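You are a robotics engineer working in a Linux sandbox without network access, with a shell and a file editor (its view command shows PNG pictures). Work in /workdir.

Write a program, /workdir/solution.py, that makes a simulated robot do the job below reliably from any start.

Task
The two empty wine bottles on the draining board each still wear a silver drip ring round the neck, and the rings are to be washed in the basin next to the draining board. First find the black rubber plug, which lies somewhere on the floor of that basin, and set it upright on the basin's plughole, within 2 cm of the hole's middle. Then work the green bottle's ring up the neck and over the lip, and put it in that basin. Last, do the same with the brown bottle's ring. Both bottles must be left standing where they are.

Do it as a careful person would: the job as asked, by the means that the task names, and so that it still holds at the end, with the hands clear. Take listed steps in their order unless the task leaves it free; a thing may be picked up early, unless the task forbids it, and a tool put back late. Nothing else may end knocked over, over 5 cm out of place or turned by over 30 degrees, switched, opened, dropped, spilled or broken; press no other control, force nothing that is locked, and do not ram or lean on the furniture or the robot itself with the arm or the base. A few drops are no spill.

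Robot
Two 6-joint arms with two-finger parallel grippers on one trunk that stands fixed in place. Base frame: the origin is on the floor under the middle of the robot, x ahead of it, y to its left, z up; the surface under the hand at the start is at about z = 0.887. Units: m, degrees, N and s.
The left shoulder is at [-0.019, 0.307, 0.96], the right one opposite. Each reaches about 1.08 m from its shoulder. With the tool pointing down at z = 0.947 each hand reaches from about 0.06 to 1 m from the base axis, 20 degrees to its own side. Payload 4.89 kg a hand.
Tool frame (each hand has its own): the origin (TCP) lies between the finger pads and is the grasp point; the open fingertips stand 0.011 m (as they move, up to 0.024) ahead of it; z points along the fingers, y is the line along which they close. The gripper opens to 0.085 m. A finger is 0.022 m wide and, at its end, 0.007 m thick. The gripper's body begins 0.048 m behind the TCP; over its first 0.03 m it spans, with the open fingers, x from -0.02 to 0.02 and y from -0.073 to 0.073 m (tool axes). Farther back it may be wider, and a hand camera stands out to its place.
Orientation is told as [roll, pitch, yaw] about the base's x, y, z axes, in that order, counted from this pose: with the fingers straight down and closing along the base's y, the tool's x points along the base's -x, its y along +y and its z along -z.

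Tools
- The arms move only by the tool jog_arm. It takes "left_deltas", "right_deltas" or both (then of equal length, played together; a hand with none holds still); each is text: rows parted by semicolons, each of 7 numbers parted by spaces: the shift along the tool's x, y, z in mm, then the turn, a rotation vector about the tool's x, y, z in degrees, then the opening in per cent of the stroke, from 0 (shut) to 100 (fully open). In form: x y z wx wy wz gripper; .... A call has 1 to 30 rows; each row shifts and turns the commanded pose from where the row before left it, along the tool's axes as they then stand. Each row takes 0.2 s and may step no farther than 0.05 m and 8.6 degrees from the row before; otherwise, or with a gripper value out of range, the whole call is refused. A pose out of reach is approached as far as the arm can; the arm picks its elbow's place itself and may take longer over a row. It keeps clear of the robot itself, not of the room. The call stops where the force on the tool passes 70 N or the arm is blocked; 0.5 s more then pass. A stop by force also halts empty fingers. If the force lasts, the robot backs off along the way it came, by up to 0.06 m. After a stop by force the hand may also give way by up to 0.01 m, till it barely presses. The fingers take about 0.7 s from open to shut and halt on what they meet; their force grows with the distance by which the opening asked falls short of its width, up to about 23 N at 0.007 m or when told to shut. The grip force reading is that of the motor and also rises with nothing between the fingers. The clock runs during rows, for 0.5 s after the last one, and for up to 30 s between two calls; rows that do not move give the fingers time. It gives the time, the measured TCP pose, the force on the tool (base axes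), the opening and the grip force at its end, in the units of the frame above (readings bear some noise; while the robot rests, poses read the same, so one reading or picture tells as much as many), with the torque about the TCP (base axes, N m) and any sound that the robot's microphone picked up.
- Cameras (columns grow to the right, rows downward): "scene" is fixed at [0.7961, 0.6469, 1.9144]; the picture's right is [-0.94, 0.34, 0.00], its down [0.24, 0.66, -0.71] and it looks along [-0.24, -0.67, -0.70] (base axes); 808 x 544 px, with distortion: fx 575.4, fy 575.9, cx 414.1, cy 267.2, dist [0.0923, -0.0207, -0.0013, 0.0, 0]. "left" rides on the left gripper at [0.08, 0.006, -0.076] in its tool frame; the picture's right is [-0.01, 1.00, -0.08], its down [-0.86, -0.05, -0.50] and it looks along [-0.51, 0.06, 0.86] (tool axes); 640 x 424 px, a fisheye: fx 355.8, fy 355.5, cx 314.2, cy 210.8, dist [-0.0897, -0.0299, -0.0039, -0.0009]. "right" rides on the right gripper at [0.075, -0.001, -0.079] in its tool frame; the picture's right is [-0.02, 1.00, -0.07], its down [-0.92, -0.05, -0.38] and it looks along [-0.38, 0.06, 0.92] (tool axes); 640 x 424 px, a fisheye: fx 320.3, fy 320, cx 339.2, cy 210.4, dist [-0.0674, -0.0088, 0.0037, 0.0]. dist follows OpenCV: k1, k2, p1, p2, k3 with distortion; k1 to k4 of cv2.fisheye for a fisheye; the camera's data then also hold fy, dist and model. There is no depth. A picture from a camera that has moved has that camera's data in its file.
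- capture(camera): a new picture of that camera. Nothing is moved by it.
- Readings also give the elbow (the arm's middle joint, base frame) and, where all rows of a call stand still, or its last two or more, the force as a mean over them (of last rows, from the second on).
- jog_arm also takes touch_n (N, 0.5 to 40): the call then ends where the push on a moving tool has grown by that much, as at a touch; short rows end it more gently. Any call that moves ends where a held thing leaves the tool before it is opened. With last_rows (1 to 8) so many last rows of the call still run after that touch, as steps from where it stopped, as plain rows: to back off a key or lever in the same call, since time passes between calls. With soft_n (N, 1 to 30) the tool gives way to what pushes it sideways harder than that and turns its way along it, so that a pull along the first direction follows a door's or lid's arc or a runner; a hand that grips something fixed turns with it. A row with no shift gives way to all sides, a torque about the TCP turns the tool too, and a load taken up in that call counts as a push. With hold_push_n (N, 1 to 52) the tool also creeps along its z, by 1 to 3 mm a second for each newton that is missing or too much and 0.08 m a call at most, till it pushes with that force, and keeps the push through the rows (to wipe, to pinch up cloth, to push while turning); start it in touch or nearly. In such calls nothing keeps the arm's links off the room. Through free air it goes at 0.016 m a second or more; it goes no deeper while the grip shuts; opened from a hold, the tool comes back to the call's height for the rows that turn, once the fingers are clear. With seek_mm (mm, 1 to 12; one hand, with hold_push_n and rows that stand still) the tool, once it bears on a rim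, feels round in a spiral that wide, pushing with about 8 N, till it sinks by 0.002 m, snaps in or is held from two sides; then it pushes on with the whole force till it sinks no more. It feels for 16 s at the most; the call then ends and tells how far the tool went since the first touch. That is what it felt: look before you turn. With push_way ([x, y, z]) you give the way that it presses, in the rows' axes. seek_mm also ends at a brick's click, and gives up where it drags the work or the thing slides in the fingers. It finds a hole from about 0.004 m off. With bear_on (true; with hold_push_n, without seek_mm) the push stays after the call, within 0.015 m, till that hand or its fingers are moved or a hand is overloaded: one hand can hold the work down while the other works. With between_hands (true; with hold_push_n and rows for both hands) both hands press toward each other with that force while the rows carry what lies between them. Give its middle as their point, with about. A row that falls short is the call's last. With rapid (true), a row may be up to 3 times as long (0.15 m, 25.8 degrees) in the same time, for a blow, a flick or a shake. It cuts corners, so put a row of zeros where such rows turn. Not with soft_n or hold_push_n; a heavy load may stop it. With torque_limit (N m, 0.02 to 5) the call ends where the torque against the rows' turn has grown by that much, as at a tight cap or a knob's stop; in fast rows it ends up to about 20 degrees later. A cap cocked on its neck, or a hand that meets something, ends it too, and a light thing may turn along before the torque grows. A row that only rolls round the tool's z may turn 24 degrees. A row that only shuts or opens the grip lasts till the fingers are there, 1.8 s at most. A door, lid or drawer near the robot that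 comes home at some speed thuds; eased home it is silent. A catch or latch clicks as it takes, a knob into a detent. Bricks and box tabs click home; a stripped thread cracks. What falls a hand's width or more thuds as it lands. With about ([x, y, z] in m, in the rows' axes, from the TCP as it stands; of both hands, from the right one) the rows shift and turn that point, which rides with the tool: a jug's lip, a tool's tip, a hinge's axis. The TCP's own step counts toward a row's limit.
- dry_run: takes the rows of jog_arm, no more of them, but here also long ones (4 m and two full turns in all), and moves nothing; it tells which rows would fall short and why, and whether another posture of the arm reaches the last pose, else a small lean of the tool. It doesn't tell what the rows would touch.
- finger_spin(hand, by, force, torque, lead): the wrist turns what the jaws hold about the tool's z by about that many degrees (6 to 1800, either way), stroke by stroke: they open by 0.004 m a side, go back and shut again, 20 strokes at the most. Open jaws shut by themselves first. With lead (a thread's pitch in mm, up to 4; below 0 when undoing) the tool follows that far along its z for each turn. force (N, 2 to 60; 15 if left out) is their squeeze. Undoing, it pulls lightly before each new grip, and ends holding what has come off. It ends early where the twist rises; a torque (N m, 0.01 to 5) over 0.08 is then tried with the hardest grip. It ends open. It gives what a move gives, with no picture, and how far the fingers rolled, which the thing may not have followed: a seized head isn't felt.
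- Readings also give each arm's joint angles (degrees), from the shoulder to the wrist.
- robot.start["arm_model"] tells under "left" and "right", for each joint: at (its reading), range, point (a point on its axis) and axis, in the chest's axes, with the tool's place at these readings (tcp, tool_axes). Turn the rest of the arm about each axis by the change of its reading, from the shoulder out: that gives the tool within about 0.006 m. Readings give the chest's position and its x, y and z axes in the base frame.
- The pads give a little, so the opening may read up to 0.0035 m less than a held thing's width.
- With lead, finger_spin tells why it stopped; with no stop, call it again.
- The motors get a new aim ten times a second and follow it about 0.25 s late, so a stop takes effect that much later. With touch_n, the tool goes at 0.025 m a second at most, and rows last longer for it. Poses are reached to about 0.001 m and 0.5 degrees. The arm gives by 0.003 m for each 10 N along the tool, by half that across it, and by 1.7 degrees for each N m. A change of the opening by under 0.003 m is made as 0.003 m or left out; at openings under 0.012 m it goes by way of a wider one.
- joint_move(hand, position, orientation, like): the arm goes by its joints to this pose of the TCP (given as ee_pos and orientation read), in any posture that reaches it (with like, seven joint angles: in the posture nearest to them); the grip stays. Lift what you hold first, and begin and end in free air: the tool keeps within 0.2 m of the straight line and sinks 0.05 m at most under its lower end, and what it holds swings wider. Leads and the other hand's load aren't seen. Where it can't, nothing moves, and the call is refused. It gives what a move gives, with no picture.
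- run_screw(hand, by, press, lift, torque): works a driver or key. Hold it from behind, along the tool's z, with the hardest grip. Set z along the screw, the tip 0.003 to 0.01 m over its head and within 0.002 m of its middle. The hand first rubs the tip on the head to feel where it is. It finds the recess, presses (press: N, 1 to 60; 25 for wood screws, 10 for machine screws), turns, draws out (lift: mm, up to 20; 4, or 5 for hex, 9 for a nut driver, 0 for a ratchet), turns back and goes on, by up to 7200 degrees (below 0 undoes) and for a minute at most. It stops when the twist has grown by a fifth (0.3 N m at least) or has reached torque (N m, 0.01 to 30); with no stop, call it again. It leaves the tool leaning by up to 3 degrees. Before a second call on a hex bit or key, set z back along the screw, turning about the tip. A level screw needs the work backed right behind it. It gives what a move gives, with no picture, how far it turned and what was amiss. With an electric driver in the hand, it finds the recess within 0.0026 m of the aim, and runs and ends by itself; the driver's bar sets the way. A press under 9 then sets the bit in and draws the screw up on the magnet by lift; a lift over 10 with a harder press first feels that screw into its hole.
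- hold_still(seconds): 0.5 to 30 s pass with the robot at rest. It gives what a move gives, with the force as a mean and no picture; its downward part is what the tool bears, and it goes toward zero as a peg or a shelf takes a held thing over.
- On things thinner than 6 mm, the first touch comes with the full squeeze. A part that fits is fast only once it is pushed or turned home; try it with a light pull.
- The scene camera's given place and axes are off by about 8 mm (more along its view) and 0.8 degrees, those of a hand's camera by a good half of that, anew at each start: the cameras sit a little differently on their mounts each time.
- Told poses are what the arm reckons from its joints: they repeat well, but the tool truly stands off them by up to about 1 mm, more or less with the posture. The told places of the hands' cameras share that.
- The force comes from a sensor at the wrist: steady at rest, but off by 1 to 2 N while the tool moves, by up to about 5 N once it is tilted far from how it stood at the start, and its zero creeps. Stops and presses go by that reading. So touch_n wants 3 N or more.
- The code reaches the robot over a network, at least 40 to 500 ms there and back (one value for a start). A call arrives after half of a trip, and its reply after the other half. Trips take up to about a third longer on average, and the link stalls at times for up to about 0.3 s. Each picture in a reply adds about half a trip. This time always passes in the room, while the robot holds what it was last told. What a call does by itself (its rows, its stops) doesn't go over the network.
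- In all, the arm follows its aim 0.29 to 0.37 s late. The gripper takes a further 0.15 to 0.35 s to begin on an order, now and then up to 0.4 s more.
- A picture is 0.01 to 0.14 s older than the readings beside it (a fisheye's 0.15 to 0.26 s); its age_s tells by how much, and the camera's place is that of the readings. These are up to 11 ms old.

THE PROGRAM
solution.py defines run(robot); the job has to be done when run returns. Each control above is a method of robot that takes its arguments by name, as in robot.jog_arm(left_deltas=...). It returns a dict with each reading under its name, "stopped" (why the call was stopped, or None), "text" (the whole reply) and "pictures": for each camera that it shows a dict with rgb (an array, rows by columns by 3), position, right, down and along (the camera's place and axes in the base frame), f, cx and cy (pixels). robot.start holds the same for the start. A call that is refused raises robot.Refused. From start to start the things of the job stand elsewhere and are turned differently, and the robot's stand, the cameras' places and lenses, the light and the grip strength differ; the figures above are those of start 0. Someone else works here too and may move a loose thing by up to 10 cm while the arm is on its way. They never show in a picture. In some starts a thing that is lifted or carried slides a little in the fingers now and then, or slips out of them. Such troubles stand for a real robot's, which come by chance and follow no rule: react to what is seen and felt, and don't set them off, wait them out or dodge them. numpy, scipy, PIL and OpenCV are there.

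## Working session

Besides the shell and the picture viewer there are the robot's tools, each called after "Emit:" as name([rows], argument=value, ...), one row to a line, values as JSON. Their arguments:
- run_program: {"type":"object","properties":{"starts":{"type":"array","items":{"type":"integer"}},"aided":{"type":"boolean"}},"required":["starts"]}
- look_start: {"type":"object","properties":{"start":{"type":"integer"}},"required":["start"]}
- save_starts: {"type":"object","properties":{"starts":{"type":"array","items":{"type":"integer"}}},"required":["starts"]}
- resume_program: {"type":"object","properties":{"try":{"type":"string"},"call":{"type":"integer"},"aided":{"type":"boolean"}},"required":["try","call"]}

Start 0 reads:
t: 0.0
left_ee_pos: [0.3868, 0.0288, 1.289]
left_orientation: [0.0, 0.0, 0.1]
left_force: [0.0, 0.0, 0.0]
left_moment: [0.0, 0.0, 0.0]
left_width: 0.0852
left_grip_force: 0.0
left_joint angles: [34.9, 3.8, 0.0, 64.2, 68.0, 90.0, 34.9]
left_elbow: [0.079, 0.398, 1.3841]
right_ee_pos: [0.4689, -0.3066, 1.2619]
right_orientation: [0.0, 0.0, 0.0]
right_force: [0.0, 0.0, 0.0]
right_moment: [0.0, 0.0, 0.0]
right_width: 0.0852
right_grip_force: 0.2
right_joint angles: [-3.0, -9.4, 0.0, 80.8, 71.5, 90.0, -3.0]
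right_elbow: [-0.0091, -0.409, 1.3791]
chest position: [-0.0001, 0.0001, 0.9599]
chest axes: [[1.0, 0.0004, 0.0], [-0.0004, 1.0, 0.0], [0.0, 0.0, 1.0]]
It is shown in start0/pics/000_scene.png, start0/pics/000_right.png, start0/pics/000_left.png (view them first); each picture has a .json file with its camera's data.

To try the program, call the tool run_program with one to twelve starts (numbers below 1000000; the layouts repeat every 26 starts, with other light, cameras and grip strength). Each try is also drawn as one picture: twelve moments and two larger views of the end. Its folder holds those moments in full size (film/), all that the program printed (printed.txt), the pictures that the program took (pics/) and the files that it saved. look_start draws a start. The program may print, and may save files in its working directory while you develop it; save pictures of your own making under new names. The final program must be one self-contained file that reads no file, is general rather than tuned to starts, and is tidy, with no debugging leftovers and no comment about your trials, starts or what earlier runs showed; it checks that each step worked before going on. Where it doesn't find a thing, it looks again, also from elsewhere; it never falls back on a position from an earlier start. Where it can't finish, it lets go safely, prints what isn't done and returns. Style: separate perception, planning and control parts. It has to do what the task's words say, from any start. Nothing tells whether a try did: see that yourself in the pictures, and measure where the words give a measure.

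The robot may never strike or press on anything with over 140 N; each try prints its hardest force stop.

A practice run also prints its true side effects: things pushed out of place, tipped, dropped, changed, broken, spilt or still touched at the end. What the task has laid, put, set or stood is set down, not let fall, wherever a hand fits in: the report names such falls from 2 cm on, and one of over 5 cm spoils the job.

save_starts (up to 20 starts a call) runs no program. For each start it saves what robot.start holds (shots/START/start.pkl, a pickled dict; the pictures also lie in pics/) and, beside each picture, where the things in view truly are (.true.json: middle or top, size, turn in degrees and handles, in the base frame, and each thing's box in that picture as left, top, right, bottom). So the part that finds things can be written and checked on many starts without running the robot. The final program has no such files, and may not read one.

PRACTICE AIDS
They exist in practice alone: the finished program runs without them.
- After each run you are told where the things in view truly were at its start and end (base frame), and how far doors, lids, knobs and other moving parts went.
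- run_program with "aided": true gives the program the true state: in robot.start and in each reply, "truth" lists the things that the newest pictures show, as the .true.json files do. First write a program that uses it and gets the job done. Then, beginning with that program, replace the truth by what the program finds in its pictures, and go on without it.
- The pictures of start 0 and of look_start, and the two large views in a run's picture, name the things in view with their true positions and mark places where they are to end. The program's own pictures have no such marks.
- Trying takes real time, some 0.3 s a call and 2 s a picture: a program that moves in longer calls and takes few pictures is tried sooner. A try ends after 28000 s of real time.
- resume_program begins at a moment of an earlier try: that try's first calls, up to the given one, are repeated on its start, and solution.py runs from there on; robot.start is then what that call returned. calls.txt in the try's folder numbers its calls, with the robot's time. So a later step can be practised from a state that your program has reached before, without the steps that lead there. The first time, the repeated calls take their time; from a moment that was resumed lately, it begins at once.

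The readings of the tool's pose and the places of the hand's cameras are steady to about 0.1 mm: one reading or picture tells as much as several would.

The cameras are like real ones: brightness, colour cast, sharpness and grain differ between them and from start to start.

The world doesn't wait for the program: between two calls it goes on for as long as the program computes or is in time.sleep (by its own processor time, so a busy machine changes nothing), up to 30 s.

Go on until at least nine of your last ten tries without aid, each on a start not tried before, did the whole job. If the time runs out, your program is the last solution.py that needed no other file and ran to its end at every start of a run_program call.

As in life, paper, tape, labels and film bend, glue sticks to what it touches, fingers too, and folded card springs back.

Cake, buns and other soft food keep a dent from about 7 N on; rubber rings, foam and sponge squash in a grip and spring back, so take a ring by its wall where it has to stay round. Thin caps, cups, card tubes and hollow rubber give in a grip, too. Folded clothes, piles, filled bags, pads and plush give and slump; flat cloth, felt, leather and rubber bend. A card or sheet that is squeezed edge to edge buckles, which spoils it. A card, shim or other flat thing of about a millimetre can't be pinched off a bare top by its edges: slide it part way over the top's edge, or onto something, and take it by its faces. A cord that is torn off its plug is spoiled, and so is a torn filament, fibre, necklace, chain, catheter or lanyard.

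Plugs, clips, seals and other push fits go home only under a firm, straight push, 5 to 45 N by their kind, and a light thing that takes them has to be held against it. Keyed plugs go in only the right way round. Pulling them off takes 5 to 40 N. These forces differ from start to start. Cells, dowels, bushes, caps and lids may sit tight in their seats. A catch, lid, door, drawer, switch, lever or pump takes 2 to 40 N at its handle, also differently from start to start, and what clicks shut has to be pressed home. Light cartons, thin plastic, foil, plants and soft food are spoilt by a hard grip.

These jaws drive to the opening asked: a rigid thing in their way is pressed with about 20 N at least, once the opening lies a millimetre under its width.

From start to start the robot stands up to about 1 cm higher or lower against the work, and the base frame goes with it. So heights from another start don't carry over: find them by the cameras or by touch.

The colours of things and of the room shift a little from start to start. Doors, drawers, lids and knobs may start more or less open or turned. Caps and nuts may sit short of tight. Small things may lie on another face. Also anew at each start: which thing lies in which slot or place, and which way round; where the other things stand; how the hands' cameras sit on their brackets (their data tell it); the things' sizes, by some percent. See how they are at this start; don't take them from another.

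```bash
cd /workdir; ls -laR . | head -50; for f in start0/pics/*.json; do echo $f; cat $f; echo; done; nproc; free -g; python3 -c "import cv2, scipy, numpy; print(cv2.__version__, scipy.__version__, numpy.__version__)"; pip list 2>/dev/null
```

```text
.:
total 16
drwxr-xr-x  4 agent agent 4096 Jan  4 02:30 .
drwxr-xr-x 22 root  root  4096 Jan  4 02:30 ..
drwxr-xr-x  2 agent agent 4096 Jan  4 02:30 pics
drwxr-xr-x  3 agent agent 4096 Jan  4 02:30 start0

./pics:
total 8
drwxr-xr-x 2 agent agent 4096 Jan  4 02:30 .
drwxr-xr-x 4 agent agent 4096 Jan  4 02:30 ..

./start0:
total 12
drwxr-xr-x 3 agent agent 4096 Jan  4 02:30 .
drwxr-xr-x 4 agent agent 4096 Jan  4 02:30 ..
drwxr-xr-x 2 agent agent 4096 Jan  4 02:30 pics

./start0/pics:
total 1392
drwxr-xr-x 2 agent agent   4096 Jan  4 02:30 .
drwxr-xr-x 3 agent agent   4096 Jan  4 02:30 ..
-rw-r--r-- 1 agent agent    276 Jan  1  1970 000_left.json
-rw-r--r-- 1 agent agent 354052 Jan  1  1970 000_left.png
-rw-r--r-- 1 agent agent    272 Jan  1  1970 000_right.json
-rw-r--r-- 1 agent agent 361895 Jan  1  1970 000_right.png
-rw-r--r-- 1 agent agent    274 Jan  1  1970 000_scene.json
-rw-r--r-- 1 agent agent 683012 Jan  1  1970 000_scene.png
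start0/pics/000_left.json
{"position": [0.3077, 0.0334, 1.3647], "right": [0.0143, 0.9964, 0.0831], "down": [0.8636, -0.0543, 0.5012], "along": [0.504, 0.0645, -0.8613], "f": 355.8, "cx": 314.2, "cy": 210.8, "fy": 355.5, "dist": [-0.0897, -0.0299, -0.0039, -0.0009], "model": "fisheye", "age_s": 0.238}
start0/pics/000_right.json
{"position": [0.394, -0.3076, 1.3406], "right": [0.0237, 0.9969, 0.0752], "down": [0.9248, -0.0505, 0.3771], "along": [0.3797, 0.0606, -0.9231], "f": 320.3, "cx": 339.2, "cy": 210.4, "fy": 320.0, "dist": [-0.0674, -0.0088, 0.0037, 0.0], "model": "fisheye", "age_s": 0.206}
start0/pics/000_scene.json
{"position": [0.7961, 0.6469, 1.9144], "right": [-0.9401, 0.3409, 0.0], "down": [0.2384, 0.6575, -0.7147], "along": [-0.2436, -0.6719, -0.6994], "f": 575.4, "cx": 414.1, "cy": 267.2, "fy": 575.9, "dist": [0.0923, -0.0207, -0.0013, 0.0, 0], "model": "radial", "age_s": 0.072}
2
               total        used        free      shared  buff/cache   available
Mem:               3           0           3           0           0           3
Swap:              0           0           0
4.12.0 1.16.1 2.3.5
```

View /workdir/start0/pics/000_scene.png

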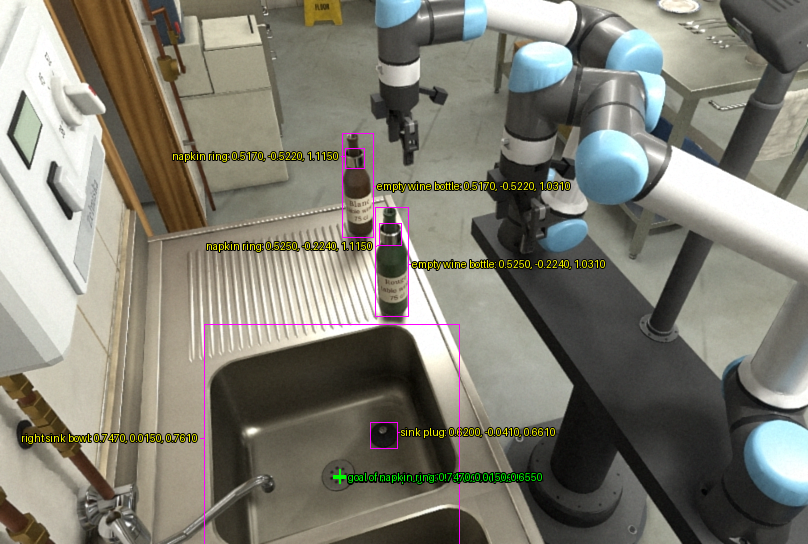

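View /workdir/start0/pics/000_right.png

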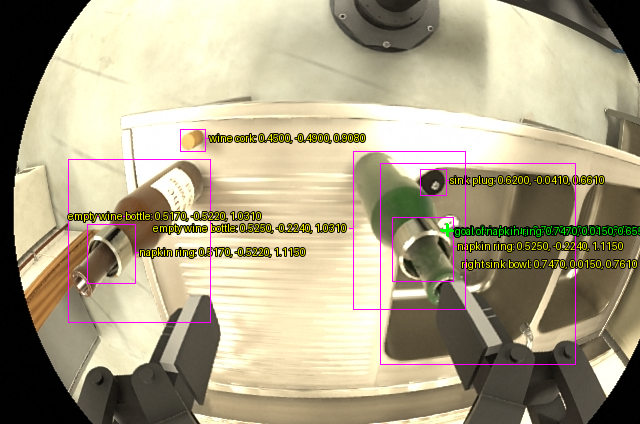

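View /workdir/start0/pics/000_left.png

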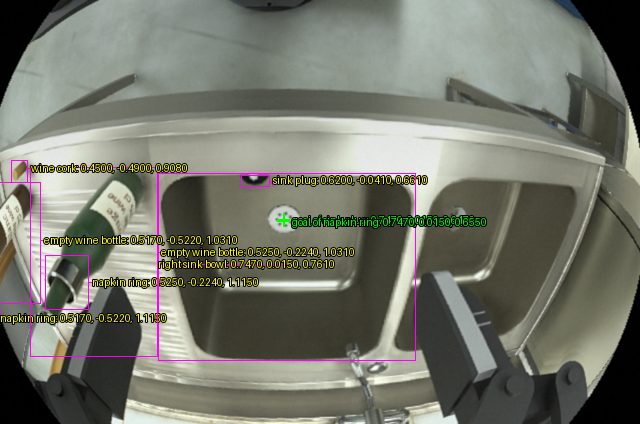

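Emit:
save_starts(starts=[0,1,2,3,4,5,6,7,8,9,10,11,12,13,14,15])

```text
shots/0: start.pkl, pics/000_scene.true.json, pics/000_right.true.json, pics/000_left.true.json
shots/1: start.pkl, pics/000_scene.true.json, pics/000_right.true.json, pics/000_left.true.json
shots/2: start.pkl, pics/000_scene.true.json, pics/000_right.true.json, pics/000_left.true.json
shots/3: start.pkl, pics/000_scene.true.json, pics/000_right.true.json, pics/000_left.true.json
shots/4: start.pkl, pics/000_scene.true.json, pics/000_right.true.json, pics/000_left.true.json
shots/5: start.pkl, pics/000_scene.true.json, pics/000_right.true.json, pics/000_left.true.json
shots/6: start.pkl, pics/000_scene.true.json, pics/000_right.true.json, pics/000_left.true.json
shots/7: start.pkl, pics/000_scene.true.json, pics/000_right.true.json, pics/000_left.true.json
shots/8: start.pkl, pics/000_scene.true.json, pics/000_right.true.json, pics/000_left.true.json
shots/9: start.pkl, pics/000_scene.true.json, pics/000_right.true.json, pics/000_left.true.json
shots/10: start.pkl, pics/000_scene.true.json, pics/000_right.true.json, pics/000_left.true.json
shots/11: start.pkl, pics/000_scene.true.json, pics/000_right.true.json, pics/000_left.true.json
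shots/12: start.pkl, pics/000_scene.true.json, pics/000_right.true.json, pics/000_left.true.json
shots/13: start.pkl, pics/000_scene.true.json, pics/000_right.true.json, pics/000_left.true.json
shots/14: start.pkl, pics/000_scene.true.json, pics/000_right.true.json, pics/000_left.true.json
shots/15: start.pkl, pics/000_scene.true.json, pics/000_right.true.json, pics/000_left.true.json
```

```bash
cd /workdir; ls -R shots/0; cat shots/0/pics/000_scene.true.json; echo; cat shots/0/pics/000_right.true.json; python3 -c "
import pickle
s=pickle.load(open('shots/0/start.pkl','rb'))
for k,v in s.items():
    if k=='pictures':
        for c,p in v.items(): print(c,{kk:(vv if kk!='rgb' else vv.shape) for kk,vv in p.items()})
    else: print(k,v)
"
```

```text
shots/0:
pics
start.pkl

shots/0/pics:
000_left.json
000_left.png
000_left.true.json
000_right.json
000_right.png
000_right.true.json
000_scene.json
000_scene.png
000_scene.true.json
{"time_s": 0.0, "things": [{"name": "sink plug", "centre": [0.62, -0.041, 0.661], "size": [0.066, 0.066, 0.029], "yaw": 50.0, "tilt": 0, "foot_top_z": [0.647, 0.676], "box": [370, 422, 397, 448]}, {"name": "right sink bowl plughole", "top": [0.747, 0.015, 0.647], "size": [0.024, 0.024], "yaw": -94.0}, {"name": "napkin ring", "centre": [0.525, -0.224, 1.115], "size": [0.046, 0.04, 0.03], "yaw": 180.0, "tilt": 0, "foot_top_z": [1.101, 1.13], "box": [379, 223, 401, 245]}, {"name": "right sink bowl", "centre": [0.747, 0.015, 0.761], "size": [0.42, 0.464, 0.252], "yaw": -94.0, "tilt": 0, "foot_top_z": [0.635, 0.887], "box": [204, 324, 459, 548]}, {"name": "napkin ring", "centre": [0.517, -0.522, 1.115], "size": [0.046, 0.04, 0.03], "yaw": 172.0, "tilt": 0, "foot_top_z": [1.101, 1.13], "box": [345, 148, 364, 168]}, {"name": "empty wine bottle", "centre":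 [0.525, -0.224, 1.031], "size": [0.07, 0.07, 0.289], "yaw": 180.0, "tilt": 0, "foot_top_z": [0.887, 1.175], "box": [375, 207, 408, 316]}, {"name": "empty wine bottle", "centre": [0.517, -0.522, 1.031], "size": [0.07, 0.07, 0.289], "yaw": 172.0, "tilt": 0, "foot_top_z": [0.887, 1.175], "box": [342, 133, 373, 237]}, {"name": "wine cork", "centre": [0.45, -0.49, 0.908], "size": [0.024, 0.024, 0.042], "yaw": -60.0, "tilt": 0, "foot_top_z": [0.887, 0.929]}]}
{"time_s": 0.0, "things": [{"name": "sink plug", "centre": [0.62, -0.041, 0.661], "size": [0.066, 0.066, 0.029], "yaw": 50.0, "tilt": 0, "foot_top_z": [0.647, 0.676], "box": [420, 169, 446, 195]}, {"name": "right sink bowl plughole", "top": [0.747, 0.015, 0.647], "size": [0.024, 0.024], "yaw": -94.0}, {"name": "napkin ring", "centre": [0.525, -0.224, 1.115], "size": [0.046, 0.04, 0.03], "yaw": 180.0, "tilt": 0, "foot_top_z": [1.101, 1.13], "box": [392, 217, 453, 281]}, {"name": "right sink bowl", "centre": [0.747, 0.015, 0.761], "size": [0.42, 0.464, 0.252], "yaw": -94.0, "tilt": 0, "foot_top_z": [0.635, 0.887], "box": [380, 163, 575, 364]}, {"name": "napkin ring", "centre": [0.517, -0.522, 1.115], "size": [0.046, 0.04, 0.03], "yaw": 172.0, "tilt": 0, "foot_top_z": [1.101, 1.13], "box": [87, 224, 135, 283]}, {"name": "empty wine bottle", "centre": [0.525, -0.224, 1.031], "size": [0.07, 0.07, 0.289], "yaw": 180.0, "tilt": 0, "foot_top_z": [0.887, 1.175], "box": [353, 151, 465, 309]}, {"name": "empty wine bottle", "centre": [0.517, -0.522, 1.031], "size": [0.07, 0.07, 0.289], "yaw": 172.0, "tilt": 0, "foot_top_z": [0.887, 1.175], "box": [68, 159, 210, 322]}, {"name": "wine cork", "centre": [0.45, -0.49, 0.908], "size": [0.024, 0.024, 0.042], "yaw": -60.0, "tilt": 0, "foot_top_z": [0.887, 0.929], "box": [180, 129, 205, 151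]}]}stopped None
text t: 0.0
left_ee_pos: [0.3868, 0.0288, 1.289]
left_orientation: [0.0, 0.0, 0.1]
left_force: [0.0, 0.0, 0.0]
left_moment: [0.0, 0.0, 0.0]
left_width: 0.0852
left_grip_force: 0.0
left_joint angles: [34.9, 3.8, 0.0, 64.2, 68.0, 90.0, 34.9]
left_elbow: [0.079, 0.398, 1.3841]
right_ee_pos: [0.4689, -0.3066, 1.2619]
right_orientation: [0.0, 0.0, 0.0]
right_force: [0.0, 0.0, 0.0]
right_moment: [0.0, 0.0, 0.0]
right_width: 0.0852
right_grip_force: 0.2
right_joint angles: [-3.0, -9.4, 0.0, 80.8, 71.5, 90.0, -3.0]
right_elbow: [-0.0091, -0.409, 1.3791]
chest position: [-0.0001, 0.0001, 0.9599]
chest axes: [[1.0, 0.0004, 0.0], [-0.0004, 1.0, 0.0], [0.0, 0.0, 1.0]]
t 0.0
left_ee_pos [0.3868, 0.0288, 1.289]
left_orientation [0.0, 0.0, 0.1]
left_force [0.0, 0.0, 0.0]
left_moment [0.0, 0.0, 0.0]
left_width 0.0852
left_grip_force 0.0
left_joint angles [34.9, 3.8, 0.0, 64.2, 68.0, 90.0, 34.9]
left_elbow [0.079, 0.398, 1.3841]
right_ee_pos [0.4689, -0.3066, 1.2619]
right_orientation [0.0, 0.0, 0.0]
right_force [0.0, 0.0, 0.0]
right_moment [0.0, 0.0, 0.0]
right_width 0.0852
right_grip_force 0.2
right_joint angles [-3.0, -9.4, 0.0, 80.8, 71.5, 90.0, -3.0]
right_elbow [-0.0091, -0.409, 1.3791]
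chest position [-0.0001, 0.0001, 0.9599]
chest axes [[1.0, 0.0004, 0.0], [-0.0004, 1.0, 0.0], [0.0, 0.0, 1.0]]
scene {'position': array([0.7961, 0.6469, 1.9144]), 'right': array([-0.9401,  0.3409,  0.    ]), 'down': array([ 0.2384,  0.6575, -0.7147]), 'along': array([-0.2436, -0.6719, -0.6994]), 'f': 575.4, 'cx': 414.1, 'cy': 267.2, 'fy': 575.9, 'dist': array([ 0.0923, -0.0207, -0.0013,  0.    ,  0.    ]), 'model': 'radial', 'age_s': 0.072, 'rgb': (544, 808, 3)}
right {'position': array([ 0.394 , -0.3076,  1.3406]), 'right': array([0.0237, 0.9969, 0.0752]), 'down': array([ 0.9248, -0.0505,  0.3771]), 'along': array([ 0.3797,  0.0606, -0.9231]), 'f': 320.3, 'cx': 339.2, 'cy': 210.4, 'fy': 320.0, 'dist': array([-0.0674, -0.0088,  0.0037,  0.    ]), 'model': 'fisheye', 'age_s': 0.206, 'rgb': (424, 640, 3)}
left {'position': array([0.3077, 0.0334, 1.3647]), 'right': array([0.0143, 0.9964, 0.0831]), 'down': array([ 0.8636, -0.0543,  0.5012]), 'along': array([ 0.504 ,  0.0645, -0.8613]), 'f': 355.8, 'cx': 314.2, 'cy': 210.8, 'fy': 355.5, 'dist': array([-0.0897, -0.0299, -0.0039, -0.0009]), 'model': 'fisheye', 'age_s': 0.238, 'rgb': (424, 640, 3)}
arm_model {'left': {'at': [34.87, 3.82, 0.0, 64.19, 68.03, 89.96, 34.92], 'range': [[-170.0, 170.0], [-95.0, 112.0], [0.0, 0.0], [2.0, 164.0], [-66.0, 273.0], [-170.0, 170.0], [-175.0, 175.0]], 'point': [[0.06, 0.42, 0.0], [-0.0189, 0.3068, 0.0], [-0.0189, 0.3068, 0.0], [0.0792, 0.3981, 0.4241], [0.3774, 0.1903, 0.5708], [0.3048, 0.0861, 0.5708], [0.3868, 0.0288, 0.4709]], 'axis': [[0.0, 0.0, -1.0], [0.5718, 0.8204, 0.0], [0.0, 0.0, 0.0], [0.5718, 0.8204, 0.0], [-0.5718, -0.8204, 0.0], [0.8204, -0.5718, 0.0003], [0.0001, 0.0007, 1.0]], 'slides': [False, False, False, False, False, False, False], 'tcp': [0.3868, 0.0287, 0.3288], 'tool_axes':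 [[-1.0, -0.0009, 0.0001], [-0.0009, 1.0, -0.0007], [-0.0001, -0.0007, -1.0]]}, 'right': {'at': [-2.96, -9.37, 0.0, 80.82, 71.45, 90.01, -2.98], 'range': [[-170.0, 170.0], [-95.0, 112.0], [0.0, 0.0], [2.0, 164.0], [-66.0, 273.0], [-170.0, 170.0], [-175.0, 175.0]], 'point': [[0.06, -0.42, 0.0], [0.0671, -0.2822, 0.0], [0.0671, -0.2822, 0.0], [-0.0088, -0.4094, 0.4193], [0.3624, -0.4286, 0.5441], [0.3689, -0.3018, 0.5441], [0.4688, -0.307, 0.4441]], 'axis': [[0.0, 0.0, 1.0], [0.0517, 0.9987, 0.0], [0.0, 0.0, 0.0], [0.0517, 0.9987, 0.0], [-0.0517, -0.9987, 0.0], [-0.9987, 0.0517, -0.0001], [0.0001, -0.0003, -1.0]], 'slides': [False, False, False, False, False, False, False], 'tcp': [0.4688, -0.307, 0.302], 'tool_axes': [[-1.0, -0.0002, -0.0001], [-0.0002, 1.0, -0.0003], [0.0001, -0.0003, -1.0]]}}
```

```bash
cd /workdir; mkdir -p dev; cat > dev/summ.py <<'E'
import pickle,json,sys,glob,os
import numpy as np, cv2
ids=sorted(int(os.path.basename(p)) for p in glob.glob('shots/*'))
for i in ids:
    s=pickle.load(open(f'shots/{i}/start.pkl','rb'))
    print('==',i,'L',s['left_ee_pos'],s['left_orientation'],'R',s['right_ee_pos'],s['right_orientation'],'cam',s['pictures']['scene']['position'],s['pictures']['scene']['along'],s['pictures']['scene']['f'], s['chest position'])
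    seen={}
    for c in ('scene','left','right'):
        for t in json.load(open(f'shots/{i}/pics/000_{c}.true.json'))['things']:
            k=(t['name'],tuple(t.get('centre',t.get('top'))))
            seen.setdefault(k,[t,[]])
            if 'box' in t: seen[k][1].append(c[0])
    for k in sorted(seen):
        t,cs=seen[k]
        print('   ',k[0],k[1],t['size'],t.get('yaw'),t.get('tilt'),t.get('foot_top_z'),''.join(cs))
E
python3 dev/summ.py
python3 - <<'E'
import pickle,cv2,numpy as np
for c in ('scene','left','right'):
  for b in range(0,16,4):
    ims=[]
    for i in range(b,b+4):
        s=pickle.load(open(f'/workdir/shots/{i}/start.pkl','rb'))
        im=s['pictures'][c]['rgb'][:,:,::-1].copy()
        cv2.putText(im,str(i),(10,30),0,1,(0,0,255),2)
        ims.append(im)
    cv2.imwrite(f'/workdir/pics/m_{c}_{b}.png',np.vstack([np.hstack(ims[:2]),np.hstack(ims[2:])]))
E
```

```text
== 0 L [0.3868, 0.0288, 1.289] [0.0, 0.0, 0.1] R [0.4689, -0.3066, 1.2619] [0.0, 0.0, 0.0] cam [0.7961 0.6469 1.9144] [-0.2436 -0.6719 -0.6994] 575.4 [-0.0001, 0.0001, 0.9599]
    empty wine bottle (0.517, -0.522, 1.031) [0.07, 0.07, 0.289] 172.0 0 [0.887, 1.175] slr
    empty wine bottle (0.525, -0.224, 1.031) [0.07, 0.07, 0.289] 180.0 0 [0.887, 1.175] slr
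    napkin ring (0.517, -0.522, 1.115) [0.046, 0.04, 0.03] 172.0 0 [1.101, 1.13] slr
    napkin ring (0.525, -0.224, 1.115) [0.046, 0.04, 0.03] 180.0 0 [1.101, 1.13] slr
    right sink bowl (0.747, 0.015, 0.761) [0.42, 0.464, 0.252] -94.0 0 [0.635, 0.887] slr
    right sink bowl plughole (0.747, 0.015, 0.647) [0.024, 0.024] -94.0 None None 
    sink plug (0.62, -0.041, 0.661) [0.066, 0.066, 0.029] 50.0 0 [0.647, 0.676] slr
    wine cork (0.45, -0.49, 0.908) [0.024, 0.024, 0.042] -60.0 0 [0.887, 0.929] lr
== 1 L [0.3839, 0.0566, 1.2412] [0.1, 0.0, 0.0] R [0.3341, -0.1962, 1.3363] [0.0, -0.1, 0.0] cam [0.5463 0.6103 1.5977] [ 0.0589 -0.7914 -0.6085] 447.7 [-0.0, 0.0, 0.96]
    empty wine bottle (0.768, -0.28, 1.029) [0.074, 0.074, 0.304] 153.0 0 [0.877, 1.181] sr
    empty wine bottle (0.923, -0.403, 1.029) [0.074, 0.074, 0.304] 103.0 0 [0.877, 1.181] sr
    napkin ring (0.768, -0.28, 1.117) [0.05, 0.043, 0.031] 153.0 0 [1.101, 1.132] sr
    napkin ring (0.923, -0.403, 1.117) [0.05, 0.043, 0.031] 103.0 0 [1.101, 1.132] sr
    right sink bowl (0.793, 0.075, 0.751) [0.42, 0.464, 0.252] -84.0 0 [0.625, 0.877] slr
    right sink bowl plughole (0.793, 0.075, 0.637) [0.024, 0.024] -84.0 None None 
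    sink plug (0.76, 0.134, 0.652) [0.066, 0.066, 0.029] -96.0 0 [0.637, 0.666] slr
== 2 L [0.3564, 0.155, 1.3578] [0.1, 0.0, 0.0] R [0.3583, -0.149, 1.2945] [0.0, 0.0, 0.1] cam [0.4965 0.9211 1.8889] [ 0.1851 -0.7566 -0.6272] 634.3 [0.0001, -0.0002, 0.9599]
    empty wine bottle (0.815, -0.176, 1.032) [0.078, 0.078, 0.272] 130.0 0 [0.896, 1.168] sr
    empty wine bottle (0.971, -0.218, 1.032) [0.078, 0.078, 0.272] 141.0 0 [0.896, 1.168] sr
    napkin ring (0.815, -0.176, 1.117) [0.048, 0.042, 0.031] 130.0 0 [1.101, 1.132] sr
    napkin ring (0.971, -0.218, 1.117) [0.048, 0.042, 0.031] 141.0 0 [1.101, 1.132] s
    right sink bowl (0.775, 0.16, 0.77) [0.42, 0.464, 0.252] -83.0 0 [0.644, 0.896] slr
    right sink bowl plughole (0.775, 0.16, 0.656) [0.024, 0.024] -83.0 None None 
    sink plug (0.718, 0.11, 0.671) [0.066, 0.066, 0.029] 41.0 0 [0.656, 0.685] slr
== 3 L [0.3869, 0.0295, 1.2782] [0.0, -0.1, 0.0] R [0.3609, -0.3079, 1.3433] [0.0, 0.0, 0.0] cam [0.6874 0.2351 1.7855] [-0.1925 -0.5784 -0.7927] 452.2 [0.0, -0.0001, 0.96]
    empty wine bottle (0.564, -0.375, 1.034) [0.07, 0.07, 0.284] -115.0 0 [0.892, 1.176] slr
    empty wine bottle (0.725, -0.613, 1.034) [0.07, 0.07, 0.284] 159.0 0 [0.892, 1.176] slr
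    napkin ring (0.564, -0.375, 1.114) [0.049, 0.042, 0.028] -115.0 0 [1.1, 1.128] slr
    napkin ring (0.725, -0.613, 1.114) [0.049, 0.042, 0.028] 159.0 0 [1.1, 1.128] sl
    right sink bowl (0.776, -0.057, 0.766) [0.42, 0.464, 0.252] -95.0 0 [0.64, 0.892] slr
    right sink bowl plughole (0.776, -0.057, 0.652) [0.024, 0.024] -95.0 None None 
    sink plug (0.703, -0.11, 0.666) [0.066, 0.066, 0.029] -137.0 0 [0.652, 0.681] slr
== 4 L [0.3747, 0.1011, 1.2776] [0.0, 0.0, 0.0] R [0.3354, -0.197, 1.3121] [-0.1, 0.3, 0.2] cam [0.6631 0.5439 1.7184] [-0.1456 -0.6709 -0.7271] 414.5 [-0.0001, -0.0003, 0.9599]
    empty wine bottle (0.556, -0.375, 1.036) [0.078, 0.078, 0.314] -124.0 0 [0.879, 1.193] slr
    empty wine bottle (0.702, -0.426, 1.036) [0.078, 0.078, 0.314] 86.0 0 [0.879, 1.193] slr
    napkin ring (0.556, -0.375, 1.134) [0.045, 0.039, 0.032] -124.0 0 [1.118, 1.15] sl
    napkin ring (0.702, -0.426, 1.134) [0.045, 0.039, 0.032] 86.0 0 [1.118, 1.15] slr
    right sink bowl (0.735, 0.108, 0.753) [0.42, 0.464, 0.252] -86.0 0 [0.627, 0.879] slr
    right sink bowl plughole (0.735, 0.108, 0.639) [0.024, 0.024] -86.0 None None 
    sink plug (0.751, 0.217, 0.654) [0.066, 0.066, 0.029] 71.0 0 [0.639, 0.668] slr
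== 5 L [0.3812, 0.0732, 1.2461] [0.0, 0.0, 0.0] R [0.3804, -0.2834, 1.3543] [0.0, 0.0, 0.0] cam [0.8079 0.5769 1.6349] [-0.1522 -0.757  -0.6354] 488.3 [0.0001, -0.0, 0.9601]
    empty wine bottle (0.847, -0.323, 1.037) [0.071, 0.071, 0.29] -96.0 0 [0.892, 1.182] slr
    empty wine bottle (1.016, -0.34, 1.037) [0.071, 0.071, 0.29] -45.0 0 [0.892, 1.182] slr
    napkin ring (0.847, -0.323, 1.125) [0.046, 0.04, 0.032] -96.0 0 [1.109, 1.141] sr
    napkin ring (1.016, -0.34, 1.125) [0.046, 0.04, 0.032] -45.0 0 [1.109, 1.141] sl
    right sink bowl (0.734, 0.007, 0.766) [0.42, 0.464, 0.252] -88.0 0 [0.64, 0.892] slr
    right sink bowl plughole (0.734, 0.007, 0.652) [0.024, 0.024] -88.0 None None 
    sink plug (0.795, 0.06, 0.667) [0.066, 0.066, 0.029] -84.0 0 [0.652, 0.681] slr
== 6 L [0.3791, 0.0801, 1.292] [0.0, 0.0, -0.1] R [0.3732, -0.2919, 1.335] [0.0, 0.0, 0.0] cam [ 0.1907 -0.783   1.5951] [ 0.6082  0.6301 -0.4828] 716.0 [-0.0001, 0.0001, 0.96]
    empty wine bottle (0.772, -0.328, 1.03) [0.08, 0.08, 0.27] -1.0 0 [0.895, 1.165] slr
    empty wine bottle (0.901, -0.414, 1.03) [0.08, 0.08, 0.27] -30.0 0 [0.895, 1.165] slr
    napkin ring (0.772, -0.328, 1.112) [0.05, 0.044, 0.03] -1.0 0 [1.097, 1.127] sr
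    napkin ring (0.901, -0.414, 1.112) [0.05, 0.044, 0.03] -30.0 0 [1.097, 1.127] sr
    right sink bowl (0.747, -0.037, 0.769) [0.42, 0.464, 0.252] -95.0 0 [0.643, 0.895] slr
    right sink bowl plughole (0.747, -0.037, 0.655) [0.024, 0.024] -95.0 None None 
    sink plug (0.792, 0.072, 0.669) [0.066, 0.066, 0.029] -118.0 0 [0.655, 0.684] slr
== 7 L [0.3839, 0.0553, 1.3011] [0.0, -0.1, 0.0] R [0.335, -0.1954, 1.3005] [0.0, 0.0, 0.0] cam [0.6608 0.4423 1.8173] [-0.0462 -0.6659 -0.7446] 459.2 [-0.0003, 0.0001, 0.9599]
    empty wine bottle (0.757, -0.427, 1.036) [0.07, 0.07, 0.278] 17.0 0 [0.897, 1.175] slr
    empty wine bottle (0.933, -0.484, 1.036) [0.07, 0.07, 0.278] 116.0 0 [0.897, 1.175] slr
    napkin ring (0.757, -0.427, 1.118) [0.045, 0.039, 0.029] 17.0 0 [1.104, 1.133] slr
    napkin ring (0.933, -0.484, 1.118) [0.045, 0.039, 0.029] 116.0 0 [1.104, 1.133] sr
    right sink bowl (0.812, 0.027, 0.771) [0.42, 0.464, 0.252] -87.0 0 [0.645, 0.897] slr
    right sink bowl plughole (0.812, 0.027, 0.657) [0.024, 0.024] -87.0 None None 
    sink plug (0.722, 0.07, 0.671) [0.066, 0.066, 0.029] 66.0 0 [0.657, 0.686] sl
== 8 L [0.3864, 0.0359, 1.3114] [0.0, 0.0, 0.0] R [0.4633, -0.3871, 1.2786] [0.0, -0.1, 0.1] cam [0.7279 0.4528 1.7235] [-0.1315 -0.7094 -0.6925] 461.6 [-0.0, 0.0001, 0.96]
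    empty wine bottle (0.761, -0.323, 1.016) [0.077, 0.077, 0.268] 85.0 0 [0.882, 1.151] slr
    empty wine bottle (0.918, -0.479, 1.016) [0.077, 0.077, 0.268] 180.0 0 [0.882, 1.151] slr
    napkin ring (0.761, -0.323, 1.099) [0.048, 0.042, 0.031] 85.0 0 [1.084, 1.115] slr
    napkin ring (0.918, -0.479, 1.099) [0.048, 0.042, 0.031] 180.0 0 [1.084, 1.115] sr
    right sink bowl (0.788, 0.008, 0.756) [0.42, 0.464, 0.252] -93.0 0 [0.63, 0.882] slr
    right sink bowl plughole (0.788, 0.008, 0.642) [0.024, 0.024] -93.0 None None 
    sink plug (0.65, -0.035, 0.657) [0.066, 0.066, 0.029] 146.0 0 [0.642, 0.671] sr
    wine cork (0.662, -0.518, 0.903) [0.024, 0.024, 0.042] -69.0 0 [0.882, 0.924] slr
== 9 L [0.3804, 0.078, 1.3067] [0.0, 0.1, 0.0] R [0.426, -0.364, 1.2813] [-0.1, -0.1, 0.0] cam [0.7964 0.4761 1.6666] [-0.2622 -0.6907 -0.6739] 439.0 [-0.0001, -0.0, 0.9602]
    empty wine bottle (0.656, -0.384, 1.03) [0.076, 0.076, 0.294] 87.0 0 [0.883, 1.177] slr
    empty wine bottle (0.801, -0.51, 1.03) [0.076, 0.076, 0.294] 81.0 0 [0.883, 1.177] slr
    napkin ring (0.656, -0.384, 1.118) [0.048, 0.042, 0.029] 87.0 0 [1.104, 1.133] slr
    napkin ring (0.801, -0.51, 1.118) [0.048, 0.042, 0.029] 81.0 0 [1.104, 1.133] slr
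    right sink bowl (0.789, -0.04, 0.757) [0.42, 0.464, 0.252] -95.0 0 [0.631, 0.883] slr
    right sink bowl plughole (0.789, -0.04, 0.643) [0.024, 0.024] -95.0 None None 
    sink plug (0.713, 0.074, 0.658) [0.066, 0.066, 0.029] -148.0 0 [0.643, 0.672] slr
== 10 L [0.3768, 0.0927, 1.2622] [0.0, 0.0, 0.0] R [0.3478, -0.1708, 1.3363] [0.1, 0.0, 0.1] cam [ 0.7802 -0.7235  1.7944] [-0.0707  0.6686 -0.7402] 653.0 [-0.0, -0.0001, 0.9599]
    empty wine bottle (0.806, -0.313, 1.047) [0.071, 0.071, 0.314] 156.0 0 [0.89, 1.204] slr
    empty wine bottle (1.009, -0.339, 1.047) [0.071, 0.071, 0.314] 94.0 0 [0.89, 1.204] slr
    napkin ring (0.806, -0.313, 1.14) [0.045, 0.039, 0.03] 156.0 0 [1.125, 1.155] sr
    napkin ring (1.009, -0.339, 1.14) [0.045, 0.039, 0.03] 94.0 0 [1.125, 1.155] sl
    right sink bowl (0.807, 0.092, 0.764) [0.42, 0.464, 0.252] -87.0 0 [0.638, 0.89] slr
    right sink bowl plughole (0.807, 0.092, 0.65) [0.024, 0.024] -87.0 None None 
    sink plug (0.683, 0.075, 0.665) [0.066, 0.066, 0.029] 36.0 0 [0.65, 0.679] s
== 11 L [0.3434, 0.1819, 1.325] [0.0, -0.1, 0.0] R [0.4419, -0.1731, 1.2467] [-0.1, -0.1, 0.0] cam [ 0.1552 -0.7704  1.4655] [ 0.545   0.756  -0.3625] 750.4 [-0.0, -0.0, 0.96]
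    empty wine bottle (0.586, -0.24, 1.034) [0.073, 0.073, 0.304] 28.0 0 [0.881, 1.186] slr
    empty wine bottle (0.755, -0.318, 1.034) [0.073, 0.073, 0.304] 156.0 0 [0.881, 1.186] slr
    napkin ring (0.586, -0.24, 1.127) [0.044, 0.038, 0.032] 28.0 0 [1.111, 1.144] slr
    napkin ring (0.755, -0.318, 1.127) [0.044, 0.038, 0.032] 156.0 0 [1.111, 1.144] sr
    right sink bowl (0.67, 0.153, 0.756) [0.42, 0.464, 0.252] -85.0 0 [0.63, 0.882] slr
    right sink bowl plughole (0.67, 0.153, 0.642) [0.024, 0.024] -85.0 None None 
    sink plug (0.643, 0.28, 0.656) [0.066, 0.066, 0.029] 54.0 0 [0.641, 0.67] slr
    wine cork (0.509, -0.402, 0.902) [0.024, 0.024, 0.042] -124.0 0 [0.881, 0.923] lr
== 12 L [0.3667, 0.1266, 1.3136] [0.0, 0.0, 0.0] R [0.3154, -0.2263, 1.3407] [0.0, 0.0, 0.0] cam [0.4705 0.5032 1.7387] [ 0.2225 -0.6974 -0.6813] 464.8 [0.0001, -0.0002, 0.9599]
    empty wine bottle (0.814, -0.346, 1.039) [0.07, 0.07, 0.31] 107.0 0 [0.884, 1.194] slr
    empty wine bottle (0.984, -0.476, 1.039) [0.07, 0.07, 0.31] 79.0 0 [0.884, 1.194] sr
    napkin ring (0.814, -0.346, 1.127) [0.049, 0.042, 0.032] 107.0 0 [1.111, 1.143] sr
    napkin ring (0.984, -0.476, 1.127) [0.049, 0.042, 0.032] 79.0 0 [1.111, 1.143] sr
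    right sink bowl (0.729, 0.102, 0.758) [0.42, 0.464, 0.252] -86.0 0 [0.632, 0.884] slr
    right sink bowl plughole (0.729, 0.102, 0.644) [0.024, 0.024] -86.0 None None 
    sink plug (0.682, 0.024, 0.658) [0.066, 0.066, 0.029] -119.0 0 [0.644, 0.673] slr
== 13 L [0.373, 0.1055, 1.2934] [0.0, 0.0, 0.0] R [0.4757, -0.2973, 1.2426] [0.0, 0.0, 0.0] cam [0.726  0.5939 1.5537] [-0.2059 -0.7889 -0.579 ] 448.0 [0.0001, 0.0, 0.9599]
    empty wine bottle (0.72, -0.276, 1.033) [0.08, 0.08, 0.292] 148.0 0 [0.887, 1.179] slr
    empty wine bottle (0.79, -0.386, 1.033) [0.08, 0.08, 0.292] -177.0 0 [0.887, 1.179] slr
    napkin ring (0.719, -0.276, 1.127) [0.044, 0.038, 0.031] -31.0 0 [1.112, 1.143] sr
    napkin ring (0.79, -0.386, 1.127) [0.044, 0.038, 0.031] -160.0 0 [1.112, 1.143] sr
    right sink bowl (0.742, 0.051, 0.761) [0.42, 0.464, 0.252] -89.0 0 [0.635, 0.887] slr
    right sink bowl plughole (0.742, 0.051, 0.647) [0.024, 0.024] -89.0 None None 
    sink plug (0.644, 0.096, 0.662) [0.066, 0.066, 0.029] -134.0 0 [0.647, 0.676] slr
    wine cork (0.535, -0.479, 0.908) [0.024, 0.024, 0.042] -39.0 0 [0.887, 0.929] slr
== 14 L [0.3867, 0.0301, 1.3006] [0.0, 0.0, 0.0] R [0.3262, -0.2098, 1.3102] [-0.1, 0.0, 0.2] cam [ 0.17   -0.7531  1.6803] [ 0.5797  0.542  -0.6084] 700.8 [-0.0001, 0.0, 0.9601]
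    empty wine bottle (0.674, -0.459, 1.02) [0.07, 0.07, 0.283] 92.0 0 [0.879, 1.162] slr
    empty wine bottle (0.908, -0.525, 1.02) [0.07, 0.07, 0.283] 135.0 0 [0.879, 1.162] slr
    napkin ring (0.674, -0.459, 1.106) [0.045, 0.039, 0.03] 92.0 0 [1.091, 1.121] slr
    napkin ring (0.908, -0.525, 1.106) [0.045, 0.039, 0.03] 135.0 0 [1.091, 1.121] sr
    right sink bowl (0.783, 0.057, 0.753) [0.42, 0.464, 0.252] -90.0 0 [0.627, 0.879] slr
    right sink bowl plughole (0.783, 0.057, 0.639) [0.024, 0.024] -90.0 None None 
    sink plug (0.754, 0.113, 0.653) [0.066, 0.066, 0.029] 2.0 0 [0.639, 0.668] slr
== 15 L [0.4454, 0.1634, 1.2395] [0.0, -0.1, -0.1] R [0.3582, -0.1494, 1.2696] [0.0, 0.1, 0.0] cam [ 0.0422 -0.6498  1.5663] [ 0.7221  0.5101 -0.4673] 728.3 [-0.0001, 0.0001, 0.96]
    empty wine bottle (0.721, -0.279, 1.03) [0.074, 0.074, 0.299] 2.0 0 [0.881, 1.179] slr
    empty wine bottle (0.846, -0.432, 1.03) [0.074, 0.074, 0.299] 10.0 0 [0.881, 1.179] slr
    napkin ring (0.721, -0.279, 1.115) [0.05, 0.043, 0.028] 2.0 0 [1.101, 1.129] slr
    napkin ring (0.846, -0.432, 1.115) [0.05, 0.043, 0.028] 10.0 0 [1.101, 1.129] sl
    right sink bowl (0.766, 0.085, 0.755) [0.42, 0.464, 0.252] -85.0 0 [0.629, 0.881] slr
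    right sink bowl plughole (0.766, 0.085, 0.641) [0.024, 0.024] -85.0 None None 
    sink plug (0.841, 0.198, 0.655) [0.066, 0.066, 0.029] 83.0 0 [0.641, 0.67] slr
```

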